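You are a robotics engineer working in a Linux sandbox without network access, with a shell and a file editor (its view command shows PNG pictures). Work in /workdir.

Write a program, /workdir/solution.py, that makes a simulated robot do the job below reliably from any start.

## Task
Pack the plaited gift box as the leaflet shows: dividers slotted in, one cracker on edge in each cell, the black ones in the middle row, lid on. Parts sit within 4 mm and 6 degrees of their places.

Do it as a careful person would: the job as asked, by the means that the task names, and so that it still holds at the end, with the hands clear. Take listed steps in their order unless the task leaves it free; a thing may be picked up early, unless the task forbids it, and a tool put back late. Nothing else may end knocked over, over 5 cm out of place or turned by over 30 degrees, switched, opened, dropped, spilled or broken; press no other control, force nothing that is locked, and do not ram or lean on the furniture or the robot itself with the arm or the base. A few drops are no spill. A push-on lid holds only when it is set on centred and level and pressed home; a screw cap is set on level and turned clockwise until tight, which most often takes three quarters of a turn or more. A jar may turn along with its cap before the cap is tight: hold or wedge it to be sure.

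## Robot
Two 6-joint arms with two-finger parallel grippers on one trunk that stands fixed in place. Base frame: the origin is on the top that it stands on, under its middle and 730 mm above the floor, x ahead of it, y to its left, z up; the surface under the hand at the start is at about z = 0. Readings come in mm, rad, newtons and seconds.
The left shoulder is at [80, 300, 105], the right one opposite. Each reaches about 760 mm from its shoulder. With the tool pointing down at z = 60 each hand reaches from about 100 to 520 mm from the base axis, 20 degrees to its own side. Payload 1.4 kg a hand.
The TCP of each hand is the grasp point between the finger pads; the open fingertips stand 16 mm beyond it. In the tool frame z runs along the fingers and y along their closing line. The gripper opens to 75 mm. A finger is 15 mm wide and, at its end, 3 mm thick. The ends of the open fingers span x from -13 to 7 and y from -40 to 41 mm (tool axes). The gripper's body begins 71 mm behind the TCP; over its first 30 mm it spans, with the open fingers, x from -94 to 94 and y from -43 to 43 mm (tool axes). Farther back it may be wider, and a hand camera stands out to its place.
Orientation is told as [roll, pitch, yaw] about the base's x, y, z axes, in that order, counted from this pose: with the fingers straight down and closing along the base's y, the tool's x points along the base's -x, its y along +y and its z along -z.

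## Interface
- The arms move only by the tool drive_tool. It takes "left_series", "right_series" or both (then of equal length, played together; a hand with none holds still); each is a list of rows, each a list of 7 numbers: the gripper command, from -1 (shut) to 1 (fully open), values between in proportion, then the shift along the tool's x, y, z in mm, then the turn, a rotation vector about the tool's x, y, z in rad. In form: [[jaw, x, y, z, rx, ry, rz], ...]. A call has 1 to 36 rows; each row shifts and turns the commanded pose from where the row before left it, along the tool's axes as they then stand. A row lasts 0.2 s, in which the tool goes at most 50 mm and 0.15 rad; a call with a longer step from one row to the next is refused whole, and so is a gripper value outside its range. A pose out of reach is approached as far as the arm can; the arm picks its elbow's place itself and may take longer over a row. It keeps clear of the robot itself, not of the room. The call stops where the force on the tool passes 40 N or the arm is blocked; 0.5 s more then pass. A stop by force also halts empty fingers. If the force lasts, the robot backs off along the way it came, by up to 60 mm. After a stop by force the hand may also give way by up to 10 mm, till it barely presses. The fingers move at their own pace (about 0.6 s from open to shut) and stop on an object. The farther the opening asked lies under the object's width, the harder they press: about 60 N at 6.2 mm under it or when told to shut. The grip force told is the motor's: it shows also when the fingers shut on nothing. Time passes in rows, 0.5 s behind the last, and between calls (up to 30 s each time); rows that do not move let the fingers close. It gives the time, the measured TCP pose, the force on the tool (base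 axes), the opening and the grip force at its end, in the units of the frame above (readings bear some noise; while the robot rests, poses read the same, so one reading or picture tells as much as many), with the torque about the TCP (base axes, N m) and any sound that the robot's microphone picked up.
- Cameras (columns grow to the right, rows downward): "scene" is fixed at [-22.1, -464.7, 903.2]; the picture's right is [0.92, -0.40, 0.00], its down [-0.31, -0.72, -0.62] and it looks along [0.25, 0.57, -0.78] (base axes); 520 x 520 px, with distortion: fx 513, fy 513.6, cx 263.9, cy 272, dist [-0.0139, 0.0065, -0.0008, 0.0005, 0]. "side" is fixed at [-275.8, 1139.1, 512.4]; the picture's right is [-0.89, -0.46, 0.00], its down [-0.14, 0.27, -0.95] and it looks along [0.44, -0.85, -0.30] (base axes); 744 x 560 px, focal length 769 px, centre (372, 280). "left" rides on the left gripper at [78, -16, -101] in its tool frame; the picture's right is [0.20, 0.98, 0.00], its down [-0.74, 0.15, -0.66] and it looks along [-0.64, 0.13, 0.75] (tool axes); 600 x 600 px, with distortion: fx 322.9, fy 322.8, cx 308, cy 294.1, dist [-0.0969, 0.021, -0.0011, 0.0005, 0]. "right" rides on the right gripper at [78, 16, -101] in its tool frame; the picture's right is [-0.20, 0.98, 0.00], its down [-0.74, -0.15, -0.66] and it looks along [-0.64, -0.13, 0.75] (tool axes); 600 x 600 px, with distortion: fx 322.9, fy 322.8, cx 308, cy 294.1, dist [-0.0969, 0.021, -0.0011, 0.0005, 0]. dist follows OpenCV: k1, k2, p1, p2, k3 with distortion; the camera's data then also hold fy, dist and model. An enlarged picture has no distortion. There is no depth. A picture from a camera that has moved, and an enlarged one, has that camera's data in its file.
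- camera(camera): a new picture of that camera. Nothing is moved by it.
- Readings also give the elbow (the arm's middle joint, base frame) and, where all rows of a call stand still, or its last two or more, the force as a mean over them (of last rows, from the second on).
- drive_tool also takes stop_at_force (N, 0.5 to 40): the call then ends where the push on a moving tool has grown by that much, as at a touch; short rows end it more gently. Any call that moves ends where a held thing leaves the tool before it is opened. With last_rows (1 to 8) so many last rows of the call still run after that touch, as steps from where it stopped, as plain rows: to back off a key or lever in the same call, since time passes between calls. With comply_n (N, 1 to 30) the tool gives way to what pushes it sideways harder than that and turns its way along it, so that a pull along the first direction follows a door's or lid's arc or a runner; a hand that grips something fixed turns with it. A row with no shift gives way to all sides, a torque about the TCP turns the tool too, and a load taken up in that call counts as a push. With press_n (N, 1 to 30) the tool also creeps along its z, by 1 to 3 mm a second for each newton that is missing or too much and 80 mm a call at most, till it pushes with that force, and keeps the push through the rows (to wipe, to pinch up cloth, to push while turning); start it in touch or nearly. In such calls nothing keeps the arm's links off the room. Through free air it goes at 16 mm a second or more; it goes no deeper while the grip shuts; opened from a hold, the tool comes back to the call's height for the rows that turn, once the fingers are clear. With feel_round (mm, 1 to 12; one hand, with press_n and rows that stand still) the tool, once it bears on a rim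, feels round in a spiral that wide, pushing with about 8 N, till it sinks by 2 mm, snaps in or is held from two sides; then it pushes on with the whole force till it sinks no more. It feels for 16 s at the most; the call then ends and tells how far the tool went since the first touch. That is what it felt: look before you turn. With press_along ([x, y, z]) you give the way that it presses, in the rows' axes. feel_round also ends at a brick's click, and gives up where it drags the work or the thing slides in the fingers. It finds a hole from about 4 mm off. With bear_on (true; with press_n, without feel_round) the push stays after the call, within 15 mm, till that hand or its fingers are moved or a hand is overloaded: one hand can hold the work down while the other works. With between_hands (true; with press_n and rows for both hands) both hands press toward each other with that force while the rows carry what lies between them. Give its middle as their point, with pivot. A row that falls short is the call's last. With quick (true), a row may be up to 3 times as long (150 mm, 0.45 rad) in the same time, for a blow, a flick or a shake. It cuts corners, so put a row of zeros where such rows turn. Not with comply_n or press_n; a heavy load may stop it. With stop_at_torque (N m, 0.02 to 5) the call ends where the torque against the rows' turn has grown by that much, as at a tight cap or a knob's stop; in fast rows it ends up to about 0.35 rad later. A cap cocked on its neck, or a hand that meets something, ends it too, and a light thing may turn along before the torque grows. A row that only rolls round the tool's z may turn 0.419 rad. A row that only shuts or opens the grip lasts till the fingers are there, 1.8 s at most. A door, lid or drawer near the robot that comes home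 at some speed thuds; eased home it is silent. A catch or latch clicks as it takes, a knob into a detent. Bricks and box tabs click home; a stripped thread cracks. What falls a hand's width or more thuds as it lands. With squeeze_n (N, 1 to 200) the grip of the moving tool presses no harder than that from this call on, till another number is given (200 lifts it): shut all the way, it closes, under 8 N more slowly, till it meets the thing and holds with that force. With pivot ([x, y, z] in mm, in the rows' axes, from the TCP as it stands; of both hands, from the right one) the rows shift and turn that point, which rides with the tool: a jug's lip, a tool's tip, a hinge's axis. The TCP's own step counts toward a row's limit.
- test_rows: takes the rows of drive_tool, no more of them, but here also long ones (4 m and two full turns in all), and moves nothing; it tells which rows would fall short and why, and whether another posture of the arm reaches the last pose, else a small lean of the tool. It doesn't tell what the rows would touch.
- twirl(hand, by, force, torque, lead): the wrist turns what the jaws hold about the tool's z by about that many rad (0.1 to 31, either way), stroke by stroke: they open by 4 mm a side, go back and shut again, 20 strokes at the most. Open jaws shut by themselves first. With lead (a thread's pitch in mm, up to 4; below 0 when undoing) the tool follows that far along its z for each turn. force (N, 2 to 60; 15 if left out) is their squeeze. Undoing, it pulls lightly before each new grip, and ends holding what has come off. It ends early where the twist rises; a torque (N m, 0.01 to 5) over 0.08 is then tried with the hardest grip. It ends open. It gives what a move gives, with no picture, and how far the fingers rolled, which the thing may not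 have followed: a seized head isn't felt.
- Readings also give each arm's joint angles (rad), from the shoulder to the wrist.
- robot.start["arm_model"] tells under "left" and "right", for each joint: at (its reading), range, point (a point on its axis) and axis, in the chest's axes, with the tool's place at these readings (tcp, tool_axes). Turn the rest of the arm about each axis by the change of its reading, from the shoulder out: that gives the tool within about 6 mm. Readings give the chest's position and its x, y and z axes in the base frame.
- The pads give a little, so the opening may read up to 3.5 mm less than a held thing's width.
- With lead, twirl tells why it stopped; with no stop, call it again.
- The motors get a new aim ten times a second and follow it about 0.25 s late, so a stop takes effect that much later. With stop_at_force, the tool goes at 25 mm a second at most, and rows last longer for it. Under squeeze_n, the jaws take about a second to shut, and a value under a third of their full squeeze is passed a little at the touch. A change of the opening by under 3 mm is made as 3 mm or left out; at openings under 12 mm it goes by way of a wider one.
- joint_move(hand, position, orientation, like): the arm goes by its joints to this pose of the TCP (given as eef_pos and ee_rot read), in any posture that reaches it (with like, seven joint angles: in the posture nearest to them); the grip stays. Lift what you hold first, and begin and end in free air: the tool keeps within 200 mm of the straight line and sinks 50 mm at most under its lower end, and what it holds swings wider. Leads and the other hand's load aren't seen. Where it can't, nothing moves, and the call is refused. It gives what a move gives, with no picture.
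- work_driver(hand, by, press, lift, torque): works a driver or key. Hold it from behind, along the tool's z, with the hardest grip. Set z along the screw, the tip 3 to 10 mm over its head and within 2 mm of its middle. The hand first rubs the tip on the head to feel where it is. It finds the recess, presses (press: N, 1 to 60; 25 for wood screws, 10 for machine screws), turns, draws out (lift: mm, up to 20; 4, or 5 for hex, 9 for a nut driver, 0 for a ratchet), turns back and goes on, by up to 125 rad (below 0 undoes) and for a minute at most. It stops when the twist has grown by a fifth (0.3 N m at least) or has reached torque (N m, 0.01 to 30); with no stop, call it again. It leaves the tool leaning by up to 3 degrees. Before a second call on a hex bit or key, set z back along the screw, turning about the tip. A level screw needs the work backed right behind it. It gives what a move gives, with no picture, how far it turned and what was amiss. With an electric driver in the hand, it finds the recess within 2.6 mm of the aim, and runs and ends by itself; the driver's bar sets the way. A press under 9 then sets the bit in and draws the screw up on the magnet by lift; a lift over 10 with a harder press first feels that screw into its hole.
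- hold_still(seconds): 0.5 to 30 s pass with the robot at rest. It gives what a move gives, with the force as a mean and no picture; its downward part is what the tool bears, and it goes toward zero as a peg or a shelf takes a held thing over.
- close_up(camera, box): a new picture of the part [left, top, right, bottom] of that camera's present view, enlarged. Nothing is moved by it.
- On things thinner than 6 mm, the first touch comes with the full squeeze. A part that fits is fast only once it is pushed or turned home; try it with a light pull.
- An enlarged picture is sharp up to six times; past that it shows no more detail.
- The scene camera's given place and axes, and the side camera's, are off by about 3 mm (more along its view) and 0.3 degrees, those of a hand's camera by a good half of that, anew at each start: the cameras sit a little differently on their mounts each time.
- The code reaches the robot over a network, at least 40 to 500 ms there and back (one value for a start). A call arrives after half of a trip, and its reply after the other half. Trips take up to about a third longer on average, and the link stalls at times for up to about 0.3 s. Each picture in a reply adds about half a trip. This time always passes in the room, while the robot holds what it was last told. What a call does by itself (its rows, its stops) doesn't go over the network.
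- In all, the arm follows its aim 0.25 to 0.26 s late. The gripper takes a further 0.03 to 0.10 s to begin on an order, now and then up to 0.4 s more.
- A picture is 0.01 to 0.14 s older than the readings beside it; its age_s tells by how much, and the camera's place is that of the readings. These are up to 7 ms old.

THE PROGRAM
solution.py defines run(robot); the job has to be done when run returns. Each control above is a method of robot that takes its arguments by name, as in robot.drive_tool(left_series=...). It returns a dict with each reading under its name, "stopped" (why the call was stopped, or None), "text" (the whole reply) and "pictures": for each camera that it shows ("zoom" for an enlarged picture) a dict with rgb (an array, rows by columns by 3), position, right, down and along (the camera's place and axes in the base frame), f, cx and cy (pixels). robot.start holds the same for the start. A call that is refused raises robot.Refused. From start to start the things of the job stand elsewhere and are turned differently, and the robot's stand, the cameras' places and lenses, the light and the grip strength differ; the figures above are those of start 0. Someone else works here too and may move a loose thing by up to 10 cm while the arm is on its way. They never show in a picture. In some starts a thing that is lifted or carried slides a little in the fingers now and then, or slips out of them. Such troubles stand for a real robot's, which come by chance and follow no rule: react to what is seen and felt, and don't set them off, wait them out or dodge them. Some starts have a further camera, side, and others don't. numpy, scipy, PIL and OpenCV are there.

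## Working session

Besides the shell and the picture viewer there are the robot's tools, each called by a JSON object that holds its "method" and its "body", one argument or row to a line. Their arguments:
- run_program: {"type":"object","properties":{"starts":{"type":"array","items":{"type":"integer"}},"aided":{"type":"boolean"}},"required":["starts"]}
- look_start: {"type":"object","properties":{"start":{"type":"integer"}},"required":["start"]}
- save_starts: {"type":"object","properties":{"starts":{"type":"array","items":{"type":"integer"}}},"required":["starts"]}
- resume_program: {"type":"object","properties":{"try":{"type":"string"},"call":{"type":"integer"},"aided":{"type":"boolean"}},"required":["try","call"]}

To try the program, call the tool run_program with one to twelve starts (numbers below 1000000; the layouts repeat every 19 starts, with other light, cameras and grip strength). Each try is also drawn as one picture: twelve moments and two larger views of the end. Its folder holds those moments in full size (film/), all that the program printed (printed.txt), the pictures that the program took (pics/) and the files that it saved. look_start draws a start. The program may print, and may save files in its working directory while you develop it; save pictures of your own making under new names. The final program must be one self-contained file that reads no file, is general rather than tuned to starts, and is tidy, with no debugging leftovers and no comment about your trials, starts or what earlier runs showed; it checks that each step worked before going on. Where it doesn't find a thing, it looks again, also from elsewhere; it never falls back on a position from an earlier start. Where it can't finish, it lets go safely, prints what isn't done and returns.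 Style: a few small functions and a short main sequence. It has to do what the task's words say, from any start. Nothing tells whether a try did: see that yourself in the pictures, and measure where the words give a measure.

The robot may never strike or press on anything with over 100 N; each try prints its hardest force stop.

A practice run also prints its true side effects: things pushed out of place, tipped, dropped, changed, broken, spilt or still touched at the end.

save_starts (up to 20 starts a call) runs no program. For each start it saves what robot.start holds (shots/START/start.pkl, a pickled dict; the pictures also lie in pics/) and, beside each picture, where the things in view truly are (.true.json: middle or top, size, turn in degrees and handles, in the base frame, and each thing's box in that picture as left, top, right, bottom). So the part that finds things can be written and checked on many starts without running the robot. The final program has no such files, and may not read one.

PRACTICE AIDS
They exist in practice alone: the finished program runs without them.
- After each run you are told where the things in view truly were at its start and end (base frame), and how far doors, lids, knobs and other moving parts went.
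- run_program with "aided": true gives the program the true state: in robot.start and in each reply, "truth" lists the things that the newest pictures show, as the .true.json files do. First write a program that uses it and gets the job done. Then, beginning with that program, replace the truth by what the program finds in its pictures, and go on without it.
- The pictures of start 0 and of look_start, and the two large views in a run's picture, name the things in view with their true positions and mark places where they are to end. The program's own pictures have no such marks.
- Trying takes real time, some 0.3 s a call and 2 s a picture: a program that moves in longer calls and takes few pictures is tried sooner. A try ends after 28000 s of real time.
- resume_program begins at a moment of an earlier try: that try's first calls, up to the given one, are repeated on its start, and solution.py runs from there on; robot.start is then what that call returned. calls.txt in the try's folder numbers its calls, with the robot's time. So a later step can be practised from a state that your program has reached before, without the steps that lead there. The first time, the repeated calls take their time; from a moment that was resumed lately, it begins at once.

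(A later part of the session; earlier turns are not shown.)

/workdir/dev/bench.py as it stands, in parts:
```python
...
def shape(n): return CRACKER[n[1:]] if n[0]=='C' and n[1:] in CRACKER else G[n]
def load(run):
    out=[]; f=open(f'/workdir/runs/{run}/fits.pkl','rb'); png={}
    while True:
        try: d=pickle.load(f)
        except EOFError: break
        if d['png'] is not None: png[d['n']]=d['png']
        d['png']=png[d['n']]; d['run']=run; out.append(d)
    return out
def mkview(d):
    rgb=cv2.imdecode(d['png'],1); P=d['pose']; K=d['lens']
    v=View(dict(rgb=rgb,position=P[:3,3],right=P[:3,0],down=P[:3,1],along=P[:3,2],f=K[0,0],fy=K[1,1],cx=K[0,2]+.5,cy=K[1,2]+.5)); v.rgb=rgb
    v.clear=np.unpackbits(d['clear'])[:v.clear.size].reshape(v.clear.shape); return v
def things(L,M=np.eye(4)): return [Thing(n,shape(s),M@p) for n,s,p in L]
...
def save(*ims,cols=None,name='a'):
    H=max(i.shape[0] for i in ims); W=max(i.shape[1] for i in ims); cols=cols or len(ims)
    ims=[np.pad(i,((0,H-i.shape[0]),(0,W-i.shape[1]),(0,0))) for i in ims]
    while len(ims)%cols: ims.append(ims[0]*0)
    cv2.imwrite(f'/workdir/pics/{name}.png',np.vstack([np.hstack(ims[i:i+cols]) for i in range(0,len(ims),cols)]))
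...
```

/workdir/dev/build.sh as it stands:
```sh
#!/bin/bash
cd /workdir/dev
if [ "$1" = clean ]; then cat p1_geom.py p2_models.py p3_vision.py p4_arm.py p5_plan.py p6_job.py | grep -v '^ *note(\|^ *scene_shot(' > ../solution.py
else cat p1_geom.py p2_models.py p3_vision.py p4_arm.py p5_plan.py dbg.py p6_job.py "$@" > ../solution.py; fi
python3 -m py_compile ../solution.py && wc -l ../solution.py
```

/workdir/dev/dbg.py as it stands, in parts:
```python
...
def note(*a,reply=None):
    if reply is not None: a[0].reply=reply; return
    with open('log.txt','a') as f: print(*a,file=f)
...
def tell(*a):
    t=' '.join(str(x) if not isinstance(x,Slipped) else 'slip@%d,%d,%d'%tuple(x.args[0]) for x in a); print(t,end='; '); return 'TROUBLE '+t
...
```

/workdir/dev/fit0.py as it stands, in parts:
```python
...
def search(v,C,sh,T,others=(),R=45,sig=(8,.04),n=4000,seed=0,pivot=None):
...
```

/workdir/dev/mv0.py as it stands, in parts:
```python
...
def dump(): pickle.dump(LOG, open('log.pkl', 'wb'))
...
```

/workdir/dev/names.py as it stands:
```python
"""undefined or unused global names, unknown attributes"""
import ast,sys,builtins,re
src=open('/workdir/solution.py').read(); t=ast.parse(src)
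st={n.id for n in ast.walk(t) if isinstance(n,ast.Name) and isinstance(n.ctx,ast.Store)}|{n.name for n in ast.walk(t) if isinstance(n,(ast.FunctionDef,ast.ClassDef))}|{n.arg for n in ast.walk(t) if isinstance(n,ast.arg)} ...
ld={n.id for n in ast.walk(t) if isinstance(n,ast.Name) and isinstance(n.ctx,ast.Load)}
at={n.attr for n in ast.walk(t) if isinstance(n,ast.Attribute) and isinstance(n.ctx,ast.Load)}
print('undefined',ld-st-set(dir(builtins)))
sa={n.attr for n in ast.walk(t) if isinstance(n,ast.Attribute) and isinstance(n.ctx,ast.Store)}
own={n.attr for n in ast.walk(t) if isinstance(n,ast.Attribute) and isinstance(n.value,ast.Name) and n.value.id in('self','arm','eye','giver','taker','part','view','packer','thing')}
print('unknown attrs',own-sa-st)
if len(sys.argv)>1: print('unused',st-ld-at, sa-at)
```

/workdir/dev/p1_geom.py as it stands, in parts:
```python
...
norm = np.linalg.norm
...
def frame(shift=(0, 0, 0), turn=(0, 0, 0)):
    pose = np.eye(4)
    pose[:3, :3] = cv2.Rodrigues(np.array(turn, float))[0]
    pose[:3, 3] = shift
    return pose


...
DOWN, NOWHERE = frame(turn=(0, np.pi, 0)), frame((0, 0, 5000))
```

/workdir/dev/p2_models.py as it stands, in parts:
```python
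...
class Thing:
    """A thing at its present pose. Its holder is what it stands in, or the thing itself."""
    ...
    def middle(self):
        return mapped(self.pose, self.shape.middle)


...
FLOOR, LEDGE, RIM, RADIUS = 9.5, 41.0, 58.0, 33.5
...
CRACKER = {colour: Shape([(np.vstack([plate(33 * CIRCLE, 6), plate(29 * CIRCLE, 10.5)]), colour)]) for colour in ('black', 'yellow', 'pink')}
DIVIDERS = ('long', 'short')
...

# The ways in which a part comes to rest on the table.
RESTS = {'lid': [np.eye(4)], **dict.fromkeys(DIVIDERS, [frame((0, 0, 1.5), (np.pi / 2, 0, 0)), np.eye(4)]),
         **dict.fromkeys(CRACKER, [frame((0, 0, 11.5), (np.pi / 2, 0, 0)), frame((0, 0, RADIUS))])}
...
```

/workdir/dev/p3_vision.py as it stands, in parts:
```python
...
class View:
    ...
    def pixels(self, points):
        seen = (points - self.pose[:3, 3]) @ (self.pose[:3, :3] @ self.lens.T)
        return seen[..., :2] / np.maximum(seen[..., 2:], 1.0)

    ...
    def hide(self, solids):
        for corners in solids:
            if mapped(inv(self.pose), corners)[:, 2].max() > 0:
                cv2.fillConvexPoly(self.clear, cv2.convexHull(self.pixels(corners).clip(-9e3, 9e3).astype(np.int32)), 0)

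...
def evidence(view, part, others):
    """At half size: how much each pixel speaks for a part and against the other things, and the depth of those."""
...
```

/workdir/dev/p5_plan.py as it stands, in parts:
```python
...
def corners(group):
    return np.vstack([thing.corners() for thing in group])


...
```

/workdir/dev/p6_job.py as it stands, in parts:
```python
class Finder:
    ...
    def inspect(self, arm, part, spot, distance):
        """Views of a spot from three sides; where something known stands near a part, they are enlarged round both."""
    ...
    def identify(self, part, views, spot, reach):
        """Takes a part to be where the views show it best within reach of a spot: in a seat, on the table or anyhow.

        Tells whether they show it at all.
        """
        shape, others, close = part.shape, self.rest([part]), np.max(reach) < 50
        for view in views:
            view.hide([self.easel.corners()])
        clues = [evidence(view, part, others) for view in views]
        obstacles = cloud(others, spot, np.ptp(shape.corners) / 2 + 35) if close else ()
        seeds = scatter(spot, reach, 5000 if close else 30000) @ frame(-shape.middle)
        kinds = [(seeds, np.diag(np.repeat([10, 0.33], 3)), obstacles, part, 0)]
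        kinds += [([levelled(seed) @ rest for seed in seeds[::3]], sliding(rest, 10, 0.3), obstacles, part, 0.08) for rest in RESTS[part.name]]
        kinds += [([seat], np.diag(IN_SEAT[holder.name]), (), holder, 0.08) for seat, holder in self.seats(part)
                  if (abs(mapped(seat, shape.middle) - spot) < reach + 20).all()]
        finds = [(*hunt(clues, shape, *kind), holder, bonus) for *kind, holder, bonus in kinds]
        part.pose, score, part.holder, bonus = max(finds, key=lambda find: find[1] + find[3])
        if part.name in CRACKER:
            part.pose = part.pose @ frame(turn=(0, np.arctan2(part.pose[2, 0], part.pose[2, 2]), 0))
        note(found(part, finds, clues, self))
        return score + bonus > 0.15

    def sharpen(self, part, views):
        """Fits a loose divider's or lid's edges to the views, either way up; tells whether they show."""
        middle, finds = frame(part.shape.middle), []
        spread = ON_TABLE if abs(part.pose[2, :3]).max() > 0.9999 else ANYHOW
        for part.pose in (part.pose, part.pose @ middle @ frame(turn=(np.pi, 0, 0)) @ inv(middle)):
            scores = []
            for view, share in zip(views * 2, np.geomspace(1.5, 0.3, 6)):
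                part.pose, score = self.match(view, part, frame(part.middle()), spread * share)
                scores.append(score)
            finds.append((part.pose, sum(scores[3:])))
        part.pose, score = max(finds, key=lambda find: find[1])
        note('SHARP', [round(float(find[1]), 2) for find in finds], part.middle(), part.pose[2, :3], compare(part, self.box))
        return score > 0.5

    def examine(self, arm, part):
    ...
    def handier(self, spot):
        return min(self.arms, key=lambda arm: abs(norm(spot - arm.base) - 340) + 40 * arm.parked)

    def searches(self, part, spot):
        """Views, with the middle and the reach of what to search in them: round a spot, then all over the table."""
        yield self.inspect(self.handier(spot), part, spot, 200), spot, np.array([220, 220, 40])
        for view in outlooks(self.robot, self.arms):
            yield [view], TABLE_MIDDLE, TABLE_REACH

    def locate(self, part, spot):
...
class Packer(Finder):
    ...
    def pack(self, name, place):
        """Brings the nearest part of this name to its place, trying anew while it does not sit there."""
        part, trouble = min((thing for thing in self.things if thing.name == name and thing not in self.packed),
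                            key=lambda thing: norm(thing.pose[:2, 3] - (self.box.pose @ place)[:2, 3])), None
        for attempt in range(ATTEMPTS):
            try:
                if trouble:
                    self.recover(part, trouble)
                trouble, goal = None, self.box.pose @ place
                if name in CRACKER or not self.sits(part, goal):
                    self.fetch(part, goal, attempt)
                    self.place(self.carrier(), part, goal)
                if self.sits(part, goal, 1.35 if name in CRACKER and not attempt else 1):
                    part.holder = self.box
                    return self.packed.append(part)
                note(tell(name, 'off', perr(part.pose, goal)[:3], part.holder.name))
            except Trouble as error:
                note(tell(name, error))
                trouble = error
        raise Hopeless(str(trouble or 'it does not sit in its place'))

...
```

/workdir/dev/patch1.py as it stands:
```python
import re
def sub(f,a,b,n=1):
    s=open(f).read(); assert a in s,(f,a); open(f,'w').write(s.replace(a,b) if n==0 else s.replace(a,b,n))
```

```bash
cd /workdir; for s in 301 307 309; do python3 - <<E
import glob,json
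fs=sorted(glob.glob('/workdir/runs/066_start$s/pics/*.json'),key=lambda f:int(f.split('/')[-1].split('_')[0]))
last=None;out=[];n=0
import numpy as np
for f in fs:
    j=json.load(open(f)); p=np.array(j['position'])
    if last is None or np.linalg.norm((p-last)[:2])>45:
        out.append([f.split('/')[-1].split('_')[0],p.round().astype(int).tolist(),0])
    out[-1][2]+=1; last=p
print($s,' '.join('%s:%d,%d,%d x%d;'%(a,*b,c) for a,b,c in out))
E
done
```

```text
301 000:322,281,226 x1; 000:-454,-832,838 x1; 000:-1250,-2184,986 x1; 000:322,-282,229 x1; 007:-454,-832,838 x4; 016:363,286,190 x8; 035:234,79,220 x27; 097:405,290,203 x11; 122:196,81,219 x18; 163:331,287,198 x8; 181:133,-47,231 x18; 227:109,99,181 x10; 279:233,-114,225 x25; 334:255,-10,290 x2; 338:79,-114,171 x2; 343:269,-210,176 x2; 347:244,-149,187 x25; 437:257,-89,288 x2; 442:41,-91,174 x2; 446:268,-294,180 x2; 454:249,290,196 x8; 501:246,112,246 x17; 538:282,-5,294 x2; 542:92,116,167 x2; 547:351,186,188 x2; 555:279,-103,196 x41; 663:294,-4,289 x2; 667:113,-114,174 x2; 671:301,-205,173 x2; 676:301,-128,191 x11; 728:270,-174,247 x25; 781:298,-66,290 x2; 785:102,-189,168 x2; 789:302,-291,172 x2; 797:302,276,197 x8; 843:171,119,242 x17; 879:216,-2,298 x2; 884:105,197,167 x2; 888:309,189,161 x2; 895:198,-169,193 x25; 978:136,-116,277 x2; 982:92,-268,182 x2; 986:36,-191,162 x2; 990:422,-334,208 x8; 1010:114,313,190 x19;
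307 000:322,282,204 x1; 000:-461,610,1072 x1; 000:-36,-889,525 x1; 000:321,-282,228 x1; 007:-461,610,1072 x4; 016:451,190,178 x8; 036:287,28,215 x18; 078:492,177,182 x6; 097:-461,610,1072 x4; 105:385,141,313 x1; 109:294,-76,224 x1; 114:485,320,206 x1; 119:432,318,274 x1; 122:206,331,136 x1; 126:348,119,171 x1; 130:460,49,245 x2; 134:457,239,151 x2; 139:398,-78,180 x2; 144:431,68,330 x1; 147:440,282,206 x1; 151:360,-95,232 x1; 156:478,76,284 x2; 160:275,66,150 x2; 165:492,268,154 x2; 169:472,201,181 x11; 193:252,40,199 x46; 290:400,176,198 x8; 308:180,-102,223 x18; 346:57,146,199 x8; 393:261,58,243 x17; 430:287,-60,300 x2; 435:185,138,164 x2; 439:75,-86,201 x2; 448:201,-417,195 x8; 495:276,-222,242 x17; 532:314,-123,287 x2; 536:81,-128,171 x2; 540:264,-330,180 x2; 544:220,-8,191 x8; 591:325,-141,242 x17; 627:252,-87,273 x2; 632:339,-258,157 x2; 636:114,-53,166 x2; 640:366,-265,193 x8; 686:311,-230,242 x17; 723:329,-143,284 x2; 727:118,-138,167 x2; 731:297,-330,177 x2; 739:141,194,202 x8; 785:234,64,242 x17; 822:254,-60,300 x2; 826:151,136,167 x2; 830:352,126,175 x2; 838:159,-385,211 x9; 885:237,-212,258 x17; 922:282,-121,287 x2; 926:49,-130,174 x2; 930:229,-330,181 x2; 935:456,-188,185 x8; 954:76,188,193 x19;
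309 000:320,280,218 x1; 000:434,-677,874 x1; 000:-614,-1010,398 x1; 000:324,-279,222 x1; 007:434,-677,874 x4; 017:465,278,187 x8; 037:300,37,221 x18; 081:502,302,166 x10; 106:265,58,182 x18; 147:434,286,189 x8; 166:180,-90,224 x18; 206:199,259,194 x8; 254:284,76,238 x17; 293:311,-16,287 x2; 297:85,-17,173 x2; 302:306,182,172 x2; 310:231,-396,196 x8; 362:79,-276,275 x1; 365:44,-325,260 x1; 368:16,-276,232 x1; 372:174,-290,266 x2; 376:85,-288,214 x2; 380:103,-188,183 x2; 385:290,-208,211 x7; 434:288,240,255 x2; 436:200,-56,252 x2; 438:288,240,255 x1; 443:266,-202,252 x17; 480:277,-138,288 x2; 484:68,-118,161 x2; 488:283,-327,155 x2; 493:148,36,200 x8; 544:295,-135,246 x17; 581:322,-57,291 x2; 586:106,-41,167 x2; 590:318,-246,154 x2; 594:278,-406,195 x8; 640:296,-221,244 x17; 677:313,-138,290 x2; 681:102,-120,161 x2; 686:321,-327,153 x2; 690:200,11,198 x8; 736:227,-136,245 x17; 773:254,-54,291 x2; 777:64,-146,161 x2; 781:245,-247,155 x2; 785:171,-389,203 x8; 831:227,-215,250 x17; 868:252,-138,290 x2; 872:33,-122,164 x2; 876:245,-328,152 x2; 881:458,-265,203 x8; 901:91,204,159 x19;
```

```bash
cd /workdir/dev; cat bench.py; cat t_slant.py | head -50; cat x_drop.py; ls ../runs | grep 065; cat brief.sh
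```

```text
import pickle,sys,time,os
def lib(*files):
    g={'note':lambda *a,**k:None}
    exec(''.join(open('/workdir/dev/'+f).read() for f in files),g); return g
G=lib('p1_geom.py','p2_models.py','p3_vision.py','p4_arm.py','p5_plan.py'); globals().update({k:v for k,v in G.items() if not k.startswith('__')})
np.set_printoptions(precision=2,suppress=True,linewidth=180)
def shape(n): return CRACKER[n[1:]] if n[0]=='C' and n[1:] in CRACKER else G[n]
def load(run):
    out=[]; f=open(f'/workdir/runs/{run}/fits.pkl','rb'); png={}
    while True:
        try: d=pickle.load(f)
        except EOFError: break
        if d['png'] is not None: png[d['n']]=d['png']
        d['png']=png[d['n']]; d['run']=run; out.append(d)
    return out
def mkview(d):
    rgb=cv2.imdecode(d['png'],1); P=d['pose']; K=d['lens']
    v=View(dict(rgb=rgb,position=P[:3,3],right=P[:3,0],down=P[:3,1],along=P[:3,2],f=K[0,0],fy=K[1,1],cx=K[0,2]+.5,cy=K[1,2]+.5)); v.rgb=rgb
    v.clear=np.unpackbits(d['clear'])[:v.clear.size].reshape(v.clear.shape); return v
def things(L,M=np.eye(4)): return [Thing(n,shape(s),M@p) for n,s,p in L]
def draw(v,group,others=(),im=None,col=(255,255,0)):
    im=v.rgb[:,:,::-1].copy() if im is None else im
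    for u in visible_edges(v,group,others)[1]: cv2.circle(im,(int(u[0]*16),int(u[1]*16)),12,col,-1,cv2.LINE_AA,4)
    return im
def save(*ims,cols=None,name='a'):
    H=max(i.shape[0] for i in ims); W=max(i.shape[1] for i in ims); cols=cols or len(ims)
    ims=[np.pad(i,((0,H-i.shape[0]),(0,W-i.shape[1]),(0,0))) for i in ims]
    while len(ims)%cols: ims.append(ims[0]*0)
    cv2.imwrite(f'/workdir/pics/{name}.png',np.vstack([np.hstack(ims[i:i+cols]) for i in range(0,len(ims),cols)]))
def perr(a,b):
    D=inv(b)@a; return np.r_[D[:3,3],np.degrees(turn_of(D))]
from bench import *
import glob,re
class R: start=pickle.load(open('/workdir/shots/0/start.pkl','rb'))
arms=[Arm(R,s) for s in('left','right')]
seen=[]
for run in sorted(glob.glob('/workdir/runs/06[34]_*')):
    f=open(run+'/finds.pkl','rb'); sharp=[l for l in open(run+'/log.txt') if l.startswith(('FOUND','SHARP'))]; k=-1; idx=[i for i,l in enumerate(sharp) if l.startswith('FOUND')]
    while True:
        try: d=pickle.load(f)
        except EOFError: break
        k+=1; nxt=sharp[idx[k]+1] if idx[k]+1<len(sharp) else ''
        if not(nxt.startswith('SHARP') and 'true-est' in nxt): continue
        v=[float(x) for x in re.findall(r'-?\d+\.\d*',nxt.split(']',1)[1].split('true')[0])]
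        part=things([d['part']])[0]; m=part.middle(); zr=np.array(v[3:6])
        if not .5<abs(zr[1])<.97 or any(r==run and norm(m-x)<25 for r,x in seen): continue
        seen.append((run,m))
        # use the sharpened middle and slant
        z=zr/norm(zr)*np.sign(zr[1]*part.pose[2,1]); z[2]=abs(z[2])*np.sign(part.pose[2,2]); z[0]=abs(z[0])*np.sign(part.pose[2,0]); ax=np.cross(z,part.pose[2,:3]); 
        part.pose=part.pose@frame(turn=ax); part.pose[:3,3]+=v[:3]-part.middle()
        oth=things([o for o in d['others'] if o[1]])+[Thing('e',EASEL,d['box'])]; t0=time.time()
        try: arm,op=plan(arms,part,d['box']@ACROSS if part.name=='short' else d['box']@STEPS[0][1],oth,4,1)
        except Trouble: print(run[-12:],part.name,zr,'NONE'); continue
        P=part.pose@op.grip.pose
        print(run[-12:],part.name,m.round(),zr,arm.side,'w',op.grip.width,op.grip.opening,'back',part.pose[:3,:3]@op.grip.back,'clear %.1f'%clearance(hand(op.grip.opening,op.grip.width),part.pose@backed(op.grip,5),cloud(oth,m,200)),'low %.1f'%arm.lowest(P),'margin %.2f'%arm.margin(P),'%.0fs'%(time.time()-t0))
# every listed step: the part is dropped once
_place=Packer.place
def _p2(self,arm,part,goal):
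    if not getattr(part,'dropped',False) and len(self.packed) in WHICH:
        part.dropped=True; rng=np.random.default_rng(int(abs(self.robot.start['left_eef_pos'][0])*10+len(self.packed)))
        mode=MODES[rng.integers(len(MODES))]
        if mode=='table':
            arm.travel(vacancy(arm,part,self.box,self.rest([part]))); arm.line(arm.pose()@frame(turn=(rng.choice([-1,1])*ROLL,0,0))); P=arm.pose()[:3,3]
            arm.let_go(arm.opening+10); raise Slipped(P)
        if mode=='way': _DROP[0]=int(rng.integers(2,14))
    return _place(self,arm,part,goal)
Packer.place=_p2
_pack=Packer.pack
def _k2(self,name,place):
    try: _pack(self,name,place); print(name,'ok.')
    except Hopeless as e:
        print(name,'FAILED',e); scene_shot(self.robot,'fail%d'%len(self.packed),self.box.pose[:3,3],300); self.finish(); self.packed.append(min((t for t in self.things if t.name==name and t not in self.packed),key=lambda t:not getattr(t,'dropped',False)))
Packer.pack=_k2
065_start209
065_start211
065_start213
065_start216
065_start222
065_start225
065_start226
065_start229
065_start231
#!/bin/bash
grep "TROUBLE\|FOUND\|^==\|GRIP\|SHARP\|AFTER\|AGAIN\|^      T \|FORCED\|stopped\|block" /workdir/runs/$1/log.txt | grep -v "fit \|scan\|^\[" | sed 's/ | .*//; s/mount.*//; s/  */ /g' | cut -c1-150 | awk '/TROUBLE/{f=1} f' | head -${2:-30}
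```

```bash
cd /workdir/dev; cat > t_up.py <<'E'
from bench import *
import glob
cases=[]
for run in sorted(glob.glob('/workdir/runs/0[56]*_start*')):
    if not os.path.exists(run+'/finds.pkl'): continue
    f=open(run+'/finds.pkl','rb'); k=-1
    while True:
        try: d=pickle.load(f)
        except Exception: break
        k+=1
        if d['name'] not in DIVIDERS or 'seen' not in d or 'box' not in d: continue
        word={'long':'long c','short':'short b'}[d['name']]
        try: oth=things([o for o in d['others'] if o[1]])
        except KeyError: continue
        T=[t for t in d['truth'] if all(norm(t['centre']-o.middle())>12 for o in oth if o.name==d['name'])]
        if len(T)!=1: continue
        t=T[0]; part=things([d['part']])[0]
        cases.append((run[-12:],k,d,t))
        if t['tilt']<12 or t['tilt']>168: print(run[-12:],k,d['name'],len(d['views']),'true',np.array(t['centre'])-d['box'][:3,3],t['yaw'],t['tilt'],'err %.0f'%norm(part.middle()-t['centre']),' '.join('%s%.2f'%(h[:2],s) for _,s,h,_ in d['finds']))
pickle.dump(cases,open('/tmp/divcases.pkl','wb')); print(len(cases))
E
PYTHONPATH=.:$PYTHONPATH python3 t_up.py 2>&1 | tail -70 | cut -c1-170
```

```text
063_start225 6 long 3 true [13.81 -2.07 32.  ] -90.0 0 err 282 lo1.14 lo1.14 lo0.85 bl-0.02
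063_start225 7 long 3 true [13.81 -2.07 32.  ] -90.0 0 err 272 lo1.18 lo1.00 lo0.68
063_start225 12 short 3 true [ 66.81 192.93  22.  ] -90.0 10 err 5 sh0.03 sh0.03 sh0.08 bl-0.48 bl-0.67 bl-0.89 bo-0.46
063_start225 13 short 3 true [ 66.81 192.93  22.  ] -90.0 10 err 7 sh0.38 sh-0.04 sh0.23 bl-0.19
064_start211 49 short 3 true [123.02 102.93  27.  ] -79.0 1 err 273 sh0.00 sh0.00 sh0.00 bl-0.18 bl-0.49 bl-0.34 bo-0.33
064_start211 50 short 1 true [123.02 102.93  27.  ] -79.0 1 err 126 sh0.07 sh0.00 sh-0.04 bl-0.36 bl-0.40 bl-0.42 bo-0.61
064_start211 51 short 1 true [123.02 102.93  27.  ] -79.0 1 err 65 sh0.00 sh0.00 sh0.00 bl-0.16 bl-0.43 bl-0.26 bo-0.41
064_start211 52 short 1 true [123.02 102.93  27.  ] -79.0 1 err 180 sh0.08 sh0.00 sh-0.03 bl-0.10 bl-0.20 bl-0.29 bo-0.99
064_start211 53 short 1 true [123.02 102.93  27.  ] -79.0 1 err 243 sh0.03 sh0.01 sh0.02 bl0.00 bl0.00 bl0.00 bo0.00
064_start211 54 short 1 true [123.02 102.93  27.  ] -79.0 1 err 363 sh0.09 sh0.00 sh0.01 bl0.00 bl0.00 bl0.00 bo0.00
064_start211 55 short 1 true [123.02 102.93  27.  ] -79.0 1 err 129 sh0.37 sh0.37 sh0.26 bl-0.52 bl-0.57 bl0.20 bo-0.76
064_start211 56 short 3 true [123.02 102.93  27.  ] -79.0 1 err 177 sh0.00 sh0.00 sh0.00 bl-0.29
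064_start211 57 short 1 true [123.02 102.93  27.  ] -79.0 1 err 143 sh0.09 sh0.06 sh0.03 bl-0.53 bl-0.59 bl-0.15 bo-0.77
064_start213 6 short 3 true [129.96 126.8   27.  ] -76.0 0 err 9 sh0.50 sh0.06 sh0.46 bl0.43 bl-0.32 bl-0.44 bo-0.49
064_start213 7 short 3 true [129.96 126.8   27.  ] -76.0 0 err 7 sh0.79 sh-0.00 sh0.68 bl0.71 bl-0.25
064_start222 0 long 3 true [10.35  3.7  64.  ] -89.0 8 err 9 lo0.75 lo0.02 lo0.02 bl-0.33 bo0.06 bo-0.37
064_start222 1 long 3 true [10.35  3.7  64.  ] -89.0 8 err 9 lo0.72 lo0.01 lo0.11 bo0.17 bo-0.37
064_start228 16 short 3 true [  43.21 -218.44   22.  ] 60.0 0 err 14 sh0.70 sh-0.03 sh0.60 bo-0.27
064_start228 17 short 3 true [  43.21 -218.44   22.  ] 60.0 0 err 15 sh0.68 sh0.01 sh0.56
064_start228 18 short 3 true [184.21  72.56  22.  ] 2.0 180 err 16 sh0.98 sh0.00 sh0.88 bl-0.01 bl-0.15 bl-0.28 bo-0.53
064_start228 19 short 3 true [184.21  72.56  22.  ] 2.0 180 err 16 sh1.04 sh-0.20 sh0.94
065_start211 79 short 3 true [131.01  93.94  27.  ] -84.0 1 err 7 sh0.18 sh0.00 sh0.19 bl0.16 bl-0.28 bl-0.32 bo-0.50
065_start211 80 short 3 true [131.01  93.94  27.  ] -84.0 1 err 3 sh0.38 sh-0.01 sh0.33 bl0.34 bl-0.27
065_start211 81 short 3 true [129.01  92.94  27.  ] -85.0 0 err 5 sh0.19 sh0.00 sh0.00 bl0.18 bl-0.30 bl-0.34 bo-0.53
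065_start211 82 short 3 true [129.01  92.94  27.  ] -85.0 0 err 3 sh0.45 sh-0.01 sh0.38 bl0.41 bl-0.06
065_start211 83 short 3 true [127.01  92.94  27.  ] -85.0 0 err 8 sh0.21 sh0.00 sh0.23 bl0.19 bl-0.32 bl-0.37 bo-0.52
065_start211 84 short 3 true [127.01  92.94  27.  ] -85.0 0 err 3 sh0.40 sh-0.01 sh0.34 bl0.35 bl-0.29
065_start211 85 short 3 true [125.01  92.94  27.  ] -84.0 0 err 8 sh0.33 sh0.00 sh0.27 bl0.26 bl-0.38 bl-0.26 bo-0.53
065_start211 86 short 3 true [125.01  92.94  27.  ] -84.0 0 err 3 sh0.43 sh-0.01 sh0.36 bl0.36 bl-0.45
065_start211 87 short 3 true [94.01 73.94 22.  ] -64.0 0 err 3 sh0.12 sh0.01 sh0.22 bl-0.45 bl-0.49 bl-0.13 bo-0.70
065_start211 88 short 3 true [94.01 73.94 22.  ] -64.0 0 err 3 sh0.40 sh-0.02 sh0.39 bl-0.43
065_start216 8 short 3 true [174.99 -13.53  22.  ] -180.0 0 err 5 sh0.60 sh0.01 sh0.56 bl-0.08 bl-0.31 bl-0.50 bo-0.45
065_start216 9 short 3 true [174.99 -13.53  22.  ] -180.0 0 err 5 sh0.90 sh-0.33 sh0.82
065_start222 0 long 3 true [ 9.35  2.71 32.  ] -90.0 0 err 12 lo0.53 lo0.08 lo0.43 bl-0.29 bo0.44 bo-0.12
065_start222 1 long 3 true [ 9.35  2.71 32.  ] -90.0 0 err 11 lo0.51 lo0.00 lo0.38 bo0.44 bo0.07
065_start222 2 long 3 true [ 130.35 -234.29   22.  ] -150.0 0 err 9 lo0.83 lo0.39 lo0.62
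065_start222 3 long 3 true [ 130.35 -234.29   22.  ] -150.0 0 err 13 lo0.70 lo0.09 lo0.52
065_start222 8 long 3 true [ 115.35 -206.29   22.  ] 151.0 0 err 302 lo0.66 lo0.42 lo0.60
065_start222 9 long 3 true [ 115.35 -206.29   22.  ] 151.0 0 err 385 lo1.01 lo0.96 lo0.65
065_start222 10 long 3 true [ 115.35 -206.29   22.  ] 151.0 0 err 416 lo1.52 lo1.02 lo0.58
065_start222 11 long 3 true [ 115.35 -206.29   22.  ] 151.0 0 err 425 lo1.32 lo0.79 lo0.44
065_start222 12 long 3 true [ 115.35 -206.29   22.  ] 151.0 0 err 407 lo1.15 lo0.96 lo0.53
065_start222 13 long 3 true [ 115.35 -206.29   22.  ] 151.0 0 err 446 lo1.56 lo1.11 lo0.58
065_start222 14 long 3 true [ 115.35 -206.29   22.  ] 151.0 0 err 407 lo0.60 lo0.50 lo0.32
065_start222 15 long 3 true [ 115.35 -206.29   22.  ] 151.0 0 err 402 lo1.59 lo1.56 lo0.87
065_start222 16 long 1 true [ 115.35 -206.29   22.  ] 151.0 0 err 350 lo1.99 lo1.35 lo1.58 bl-0.51 bl-0.53 bo-0.43
065_start222 17 long 3 true [ 115.35 -206.29   22.  ] 151.0 0 err 373 lo1.81 lo1.50 lo1.26
065_start222 18 long 3 true [ 115.35 -206.29   22.  ] 151.0 0 err 364 lo2.58 lo1.77 lo1.81
065_start222 19 long 3 true [ 115.35 -206.29   22.  ] 151.0 0 err 373 lo1.24 lo0.85 lo0.94
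065_start222 20 long 3 true [ 115.35 -206.29   22.  ] 151.0 0 err 431 lo1.50 lo1.14 lo1.16
065_start222 21 long 3 true [ 115.35 -206.29   22.  ] 151.0 0 err 431 lo1.74 lo1.61 lo1.19
065_start222 22 short 3 true [ 203.35 -257.29   22.  ] 151.0 0 err 290 sh0.04 sh0.00 sh0.00 bl-0.45 bl-0.54 bl-0.62 bo-0.61
065_start222 23 short 1 true [ 203.35 -257.29   22.  ] 151.0 0 err 57 sh0.15 sh0.03 sh0.11 bl-0.49 bl-0.51 bl-0.54 bo-0.59
065_start222 24 short 3 true [ 203.35 -257.29   22.  ] 151.0 0 err 56 sh0.29 sh0.03 sh0.26
065_start222 25 short 1 true [ 203.35 -257.29   22.  ] 151.0 0 err 243 sh0.06 sh0.01 sh-0.00 bl-0.49 bl-0.51 bl-0.55 bo-0.59
065_start222 26 short 1 true [ 203.35 -257.29   22.  ] 151.0 0 err 3 sh0.80 sh0.64 sh0.81 bl-0.01 bl-0.00 bl0.00 bo0.00
065_start222 27 short 3 true [ 203.35 -257.29   22.  ] 151.0 0 err 49 sh0.42 sh0.02 sh0.33
065_start225 0 long 3 true [15.81 -4.07 64.  ] -91.0 8 err 5 lo0.58 lo0.14 lo0.12 bl-0.17 bo0.05 bo-0.31
065_start225 1 long 3 true [15.81 -4.07 64.  ] -91.0 8 err 5 lo0.56 lo0.00 lo0.24 bo-0.05 bo-0.42
065_start225 2 long 3 true [100.81  81.93  22.  ] -92.0 0 err 4 lo0.87 lo0.28 lo0.76 bl-0.14 bl-0.22 bo-0.30
065_start225 3 long 3 true [100.81  81.93  22.  ] -92.0 0 err 5 lo0.50 lo-0.00 lo0.45
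065_start229 6 long 3 true [ 47.91 161.15  22.  ] -59.0 0 err 222 lo0.12 lo0.12 lo0.11 bl-0.69 bo-0.35 bo-0.14
065_start229 7 long 3 true [ 47.91 161.15  22.  ] -59.0 0 err 229 lo0.37 lo0.30 lo0.25
065_start229 8 long 3 true [ 47.91 161.15  22.  ] -59.0 0 err 242 lo0.16 lo0.15 lo0.13 bl-0.16
065_start229 9 long 3 true [ 47.91 161.15  22.  ] -59.0 0 err 243 lo0.39 lo0.33 lo0.28
065_start231 32 short 3 true [145.98 162.84  39.  ] -91.0 0 err 11 sh0.63 sh0.01 sh0.44 bl0.39 bl-0.01 bl-0.33 bo-0.25
065_start231 33 short 3 true [145.98 162.84  39.  ] -91.0 0 err 7 sh0.54 sh-0.01 sh0.37 bl0.35 bl0.13
065_start231 40 short 3 true [178.98 -50.16  22.  ] -179.0 0 err 13 sh0.81 sh0.00 sh0.80 bl-0.06 bl-0.08 bl-0.09 bo-0.79
065_start231 41 short 3 true [178.98 -50.16  22.  ] -179.0 0 err 11 sh0.78 sh-0.47 sh0.76
533
```

```bash
cd /workdir/dev; cat > t_up2.py <<'E'
from bench import *
cases=pickle.load(open('/tmp/divcases.pkl','rb')); ims=[]
for want in [('065_start222',8),('065_start229',6),('063_start225',6)]:
    run,k,d,t=next(c for c in cases if (c[0],c[1])==want)
    part=things([d['part']])[0]; oth=things([o for o in d['others'] if o[1]]); guess=Thing(part.name,part.shape,NOWHERE)
    for vd in d['views']:
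        v=mkview(vd); c=evidence(v,guess,oth)[1][...,0]; im=v.rgb[:,:,::-1].copy(); c=cv2.resize(c,im.shape[1::-1]); im[c>0]=im[c>0]//2+np.uint8((120,60,0))
        cv2.polylines(im,[cv2.convexHull(v.pixels(part.corners()).clip(-9e3,9e3).astype(np.int32))],True,(0,255,0),2)
        cv2.circle(im,tuple(int(x) for x in v.pixels(np.array(t['centre'],float)).clip(-999,999)),8,(0,0,255),2); ims.append(cv2.resize(im,(400,400)))
save(*ims,cols=3)
E
PYTHONPATH=.:$PYTHONPATH python3 t_up2.py
```

```text
(no output)
```

View /workdir/pics/a.png

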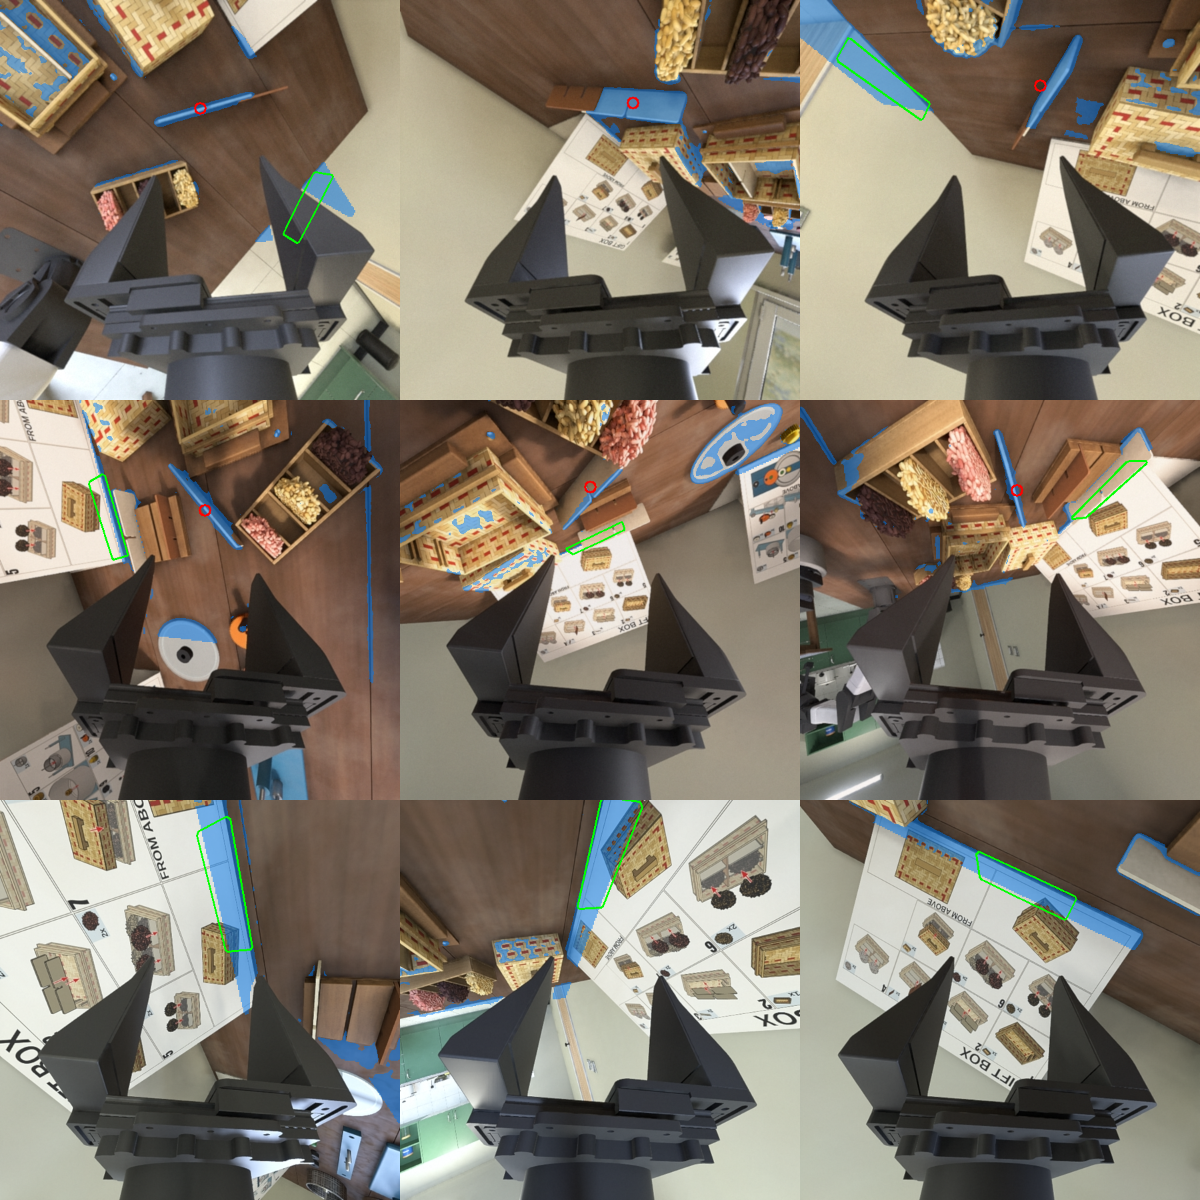

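```bash
cd /workdir; python3 - <<'E'
import glob,re,collections
R=collections.defaultdict(list)
for run in sorted(glob.glob('runs/0[56]*_start*/log.txt')):
    name=None
    for l in open(run):
        if l.startswith('FOUND'): name=l.split()[1]
        if l.startswith('SHARP'):
            try: sc=max(float(x) for x in re.findall(r'\d+\.\d+',l.split(']')[0]))
            except ValueError: continue
            m=re.search(r'true-est \[(.*?)\]',l)
            e=sum(float(x)**2 for x in m.group(1).split())**.5 if m else 99
            R[name,'good' if e<4 else 'near' if e<40 else 'phantom'].append(sc)
for k in sorted(R): v=sorted(R[k]); print(k,len(v),v[:14] if k[1]=='good' else v[::max(1,len(v)//16)])
E
```

```text
('lid', 'good') 4 [0.7, 0.71, 1.24, 1.37]
('long', 'good') 111 [1.21, 1.24, 1.36, 1.37, 1.37, 1.43, 1.44, 1.45, 1.51, 1.52, 1.52, 1.53, 1.57, 1.57]
('long', 'near') 27 [0.08, 0.28, 0.32, 0.41, 0.62, 0.73, 0.8, 1.05, 1.27, 1.29, 1.46, 1.58, 1.62, 1.67, 1.7, 1.74, 1.85, 1.96, 2.02, 2.05, 2.05, 2.06, 2.07, 2.15, 2.16, 2.31, 2.34]
('long', 'phantom') 92 [0.01, 0.14, 0.2, 0.22, 0.23, 0.26, 0.27, 0.28, 0.3, 0.37, 0.42, 0.49, 0.52, 0.54, 0.62, 0.76, 0.8, 0.91, 1.49]
('short', 'good') 74 [0.74, 0.82, 0.98, 0.99, 1.07, 1.13, 1.14, 1.17, 1.2, 1.2, 1.2, 1.21, 1.24, 1.25]
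('short', 'near') 22 [0.48, 0.63, 0.71, 0.74, 0.84, 0.89, 0.95, 1.03, 1.08, 1.12, 1.34, 1.34, 1.38, 1.39, 1.4, 1.45, 1.46, 1.47, 1.53, 1.58, 1.8, 1.8]
('short', 'phantom') 1 [1.11]
```

```bash
cd /workdir/dev; cat > /tmp/p.py <<'E'
from patch1 import sub
sub('p6_job.py',"        return score > 0.5\n","        return score > (1.0 if part.name == 'long' else 0.5)\n")
sub('p6_job.py',"view.hide([self.easel.corners()])","view.hide([self.easel.corners() - (20, 0, 0)])")
sub('p6_job.py','''        """Views, with the middle and the reach of what to search in them: round a spot, then all over the table."""
        yield self.inspect(self.handier(spot), part, spot, 200), spot, np.array([220, 220, 40])
''','''        """Views, with the middle and the reach of what to search in them: round a spot, then all over the table."""
        views = self.inspect(self.handier(spot), part, spot, 200)
        for reach in (220,) if part.name in CRACKER else (100, 220):
            yield views, spot, np.array([reach, reach, 40])
''')
sub('p2_models.py',"[frame((0, 0, 1.5), (np.pi / 2, 0, 0)), np.eye(4)]),","[frame((0, 0, 1.5), (np.pi / 2, 0, 0)), np.eye(4), frame((0, 0, FLOOR))]),")
sub('p2_models.py',"# The ways in which a part comes to rest on the table.","# The ways in which a part comes to rest on the table or the box's floor.")
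sub('p6_job.py','''                note(tell(name, error))
                trouble = error
''','''                note(f'TROUBLE {name} {error}')
                print(f'Trouble with the {name} part: {error}.')
                trouble = error
''')
E
PYTHONPATH=. python3 /tmp/p.py; grep -n "part.pose\[2, :3\]" p6_job.py; grep -n "ON_TABLE" p*.py
```

```text
145:        spread = ON_TABLE if abs(part.pose[2, :3]).max() > 0.9999 else ANYHOW
153:        note('SHARP', [round(float(find[1]), 2) for find in finds], part.middle(), part.pose[2, :3], compare(part, self.box))
p5_plan.py:10:ON_TABLE = np.array([5, 5, 0.3, 0.002, 0.002, 0.1])
p6_job.py:91:            pose, score = self.match(view, part, frame(part.middle()), ON_TABLE * spread[0] / 5)
p6_job.py:145:        spread = ON_TABLE if abs(part.pose[2, :3]).max() > 0.9999 else ANYHOW
```

```bash
cd /workdir/dev; echo "STEPS=STEPS[:3]; MODES=['way']; ATTEMPTS=6; WHICH=(0,1,2,3); ROLL=0.35" > /tmp/sc.py; ./build.sh x_drop.py /tmp/sc.py; cd ..; python3 dev/names.py; tail -5 solution.py
```

```text
1583 ../solution.py
undefined set()
unknown attrs {'args'}
    try: _pack(self,name,place); print(name,'ok.')
    except Hopeless as e:
        print(name,'FAILED',e); scene_shot(self.robot,'fail%d'%len(self.packed),self.box.pose[:3,3],300); self.finish(); self.packed.append(min((t for t in self.things if t.name==name and t not in self.packed),key=lambda t:not getattr(t,'dropped',False)))
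Packer.pack=_k2
STEPS=STEPS[:3]; MODES=['way']; ATTEMPTS=6; WHICH=(0,1,2,3); ROLL=0.35
```

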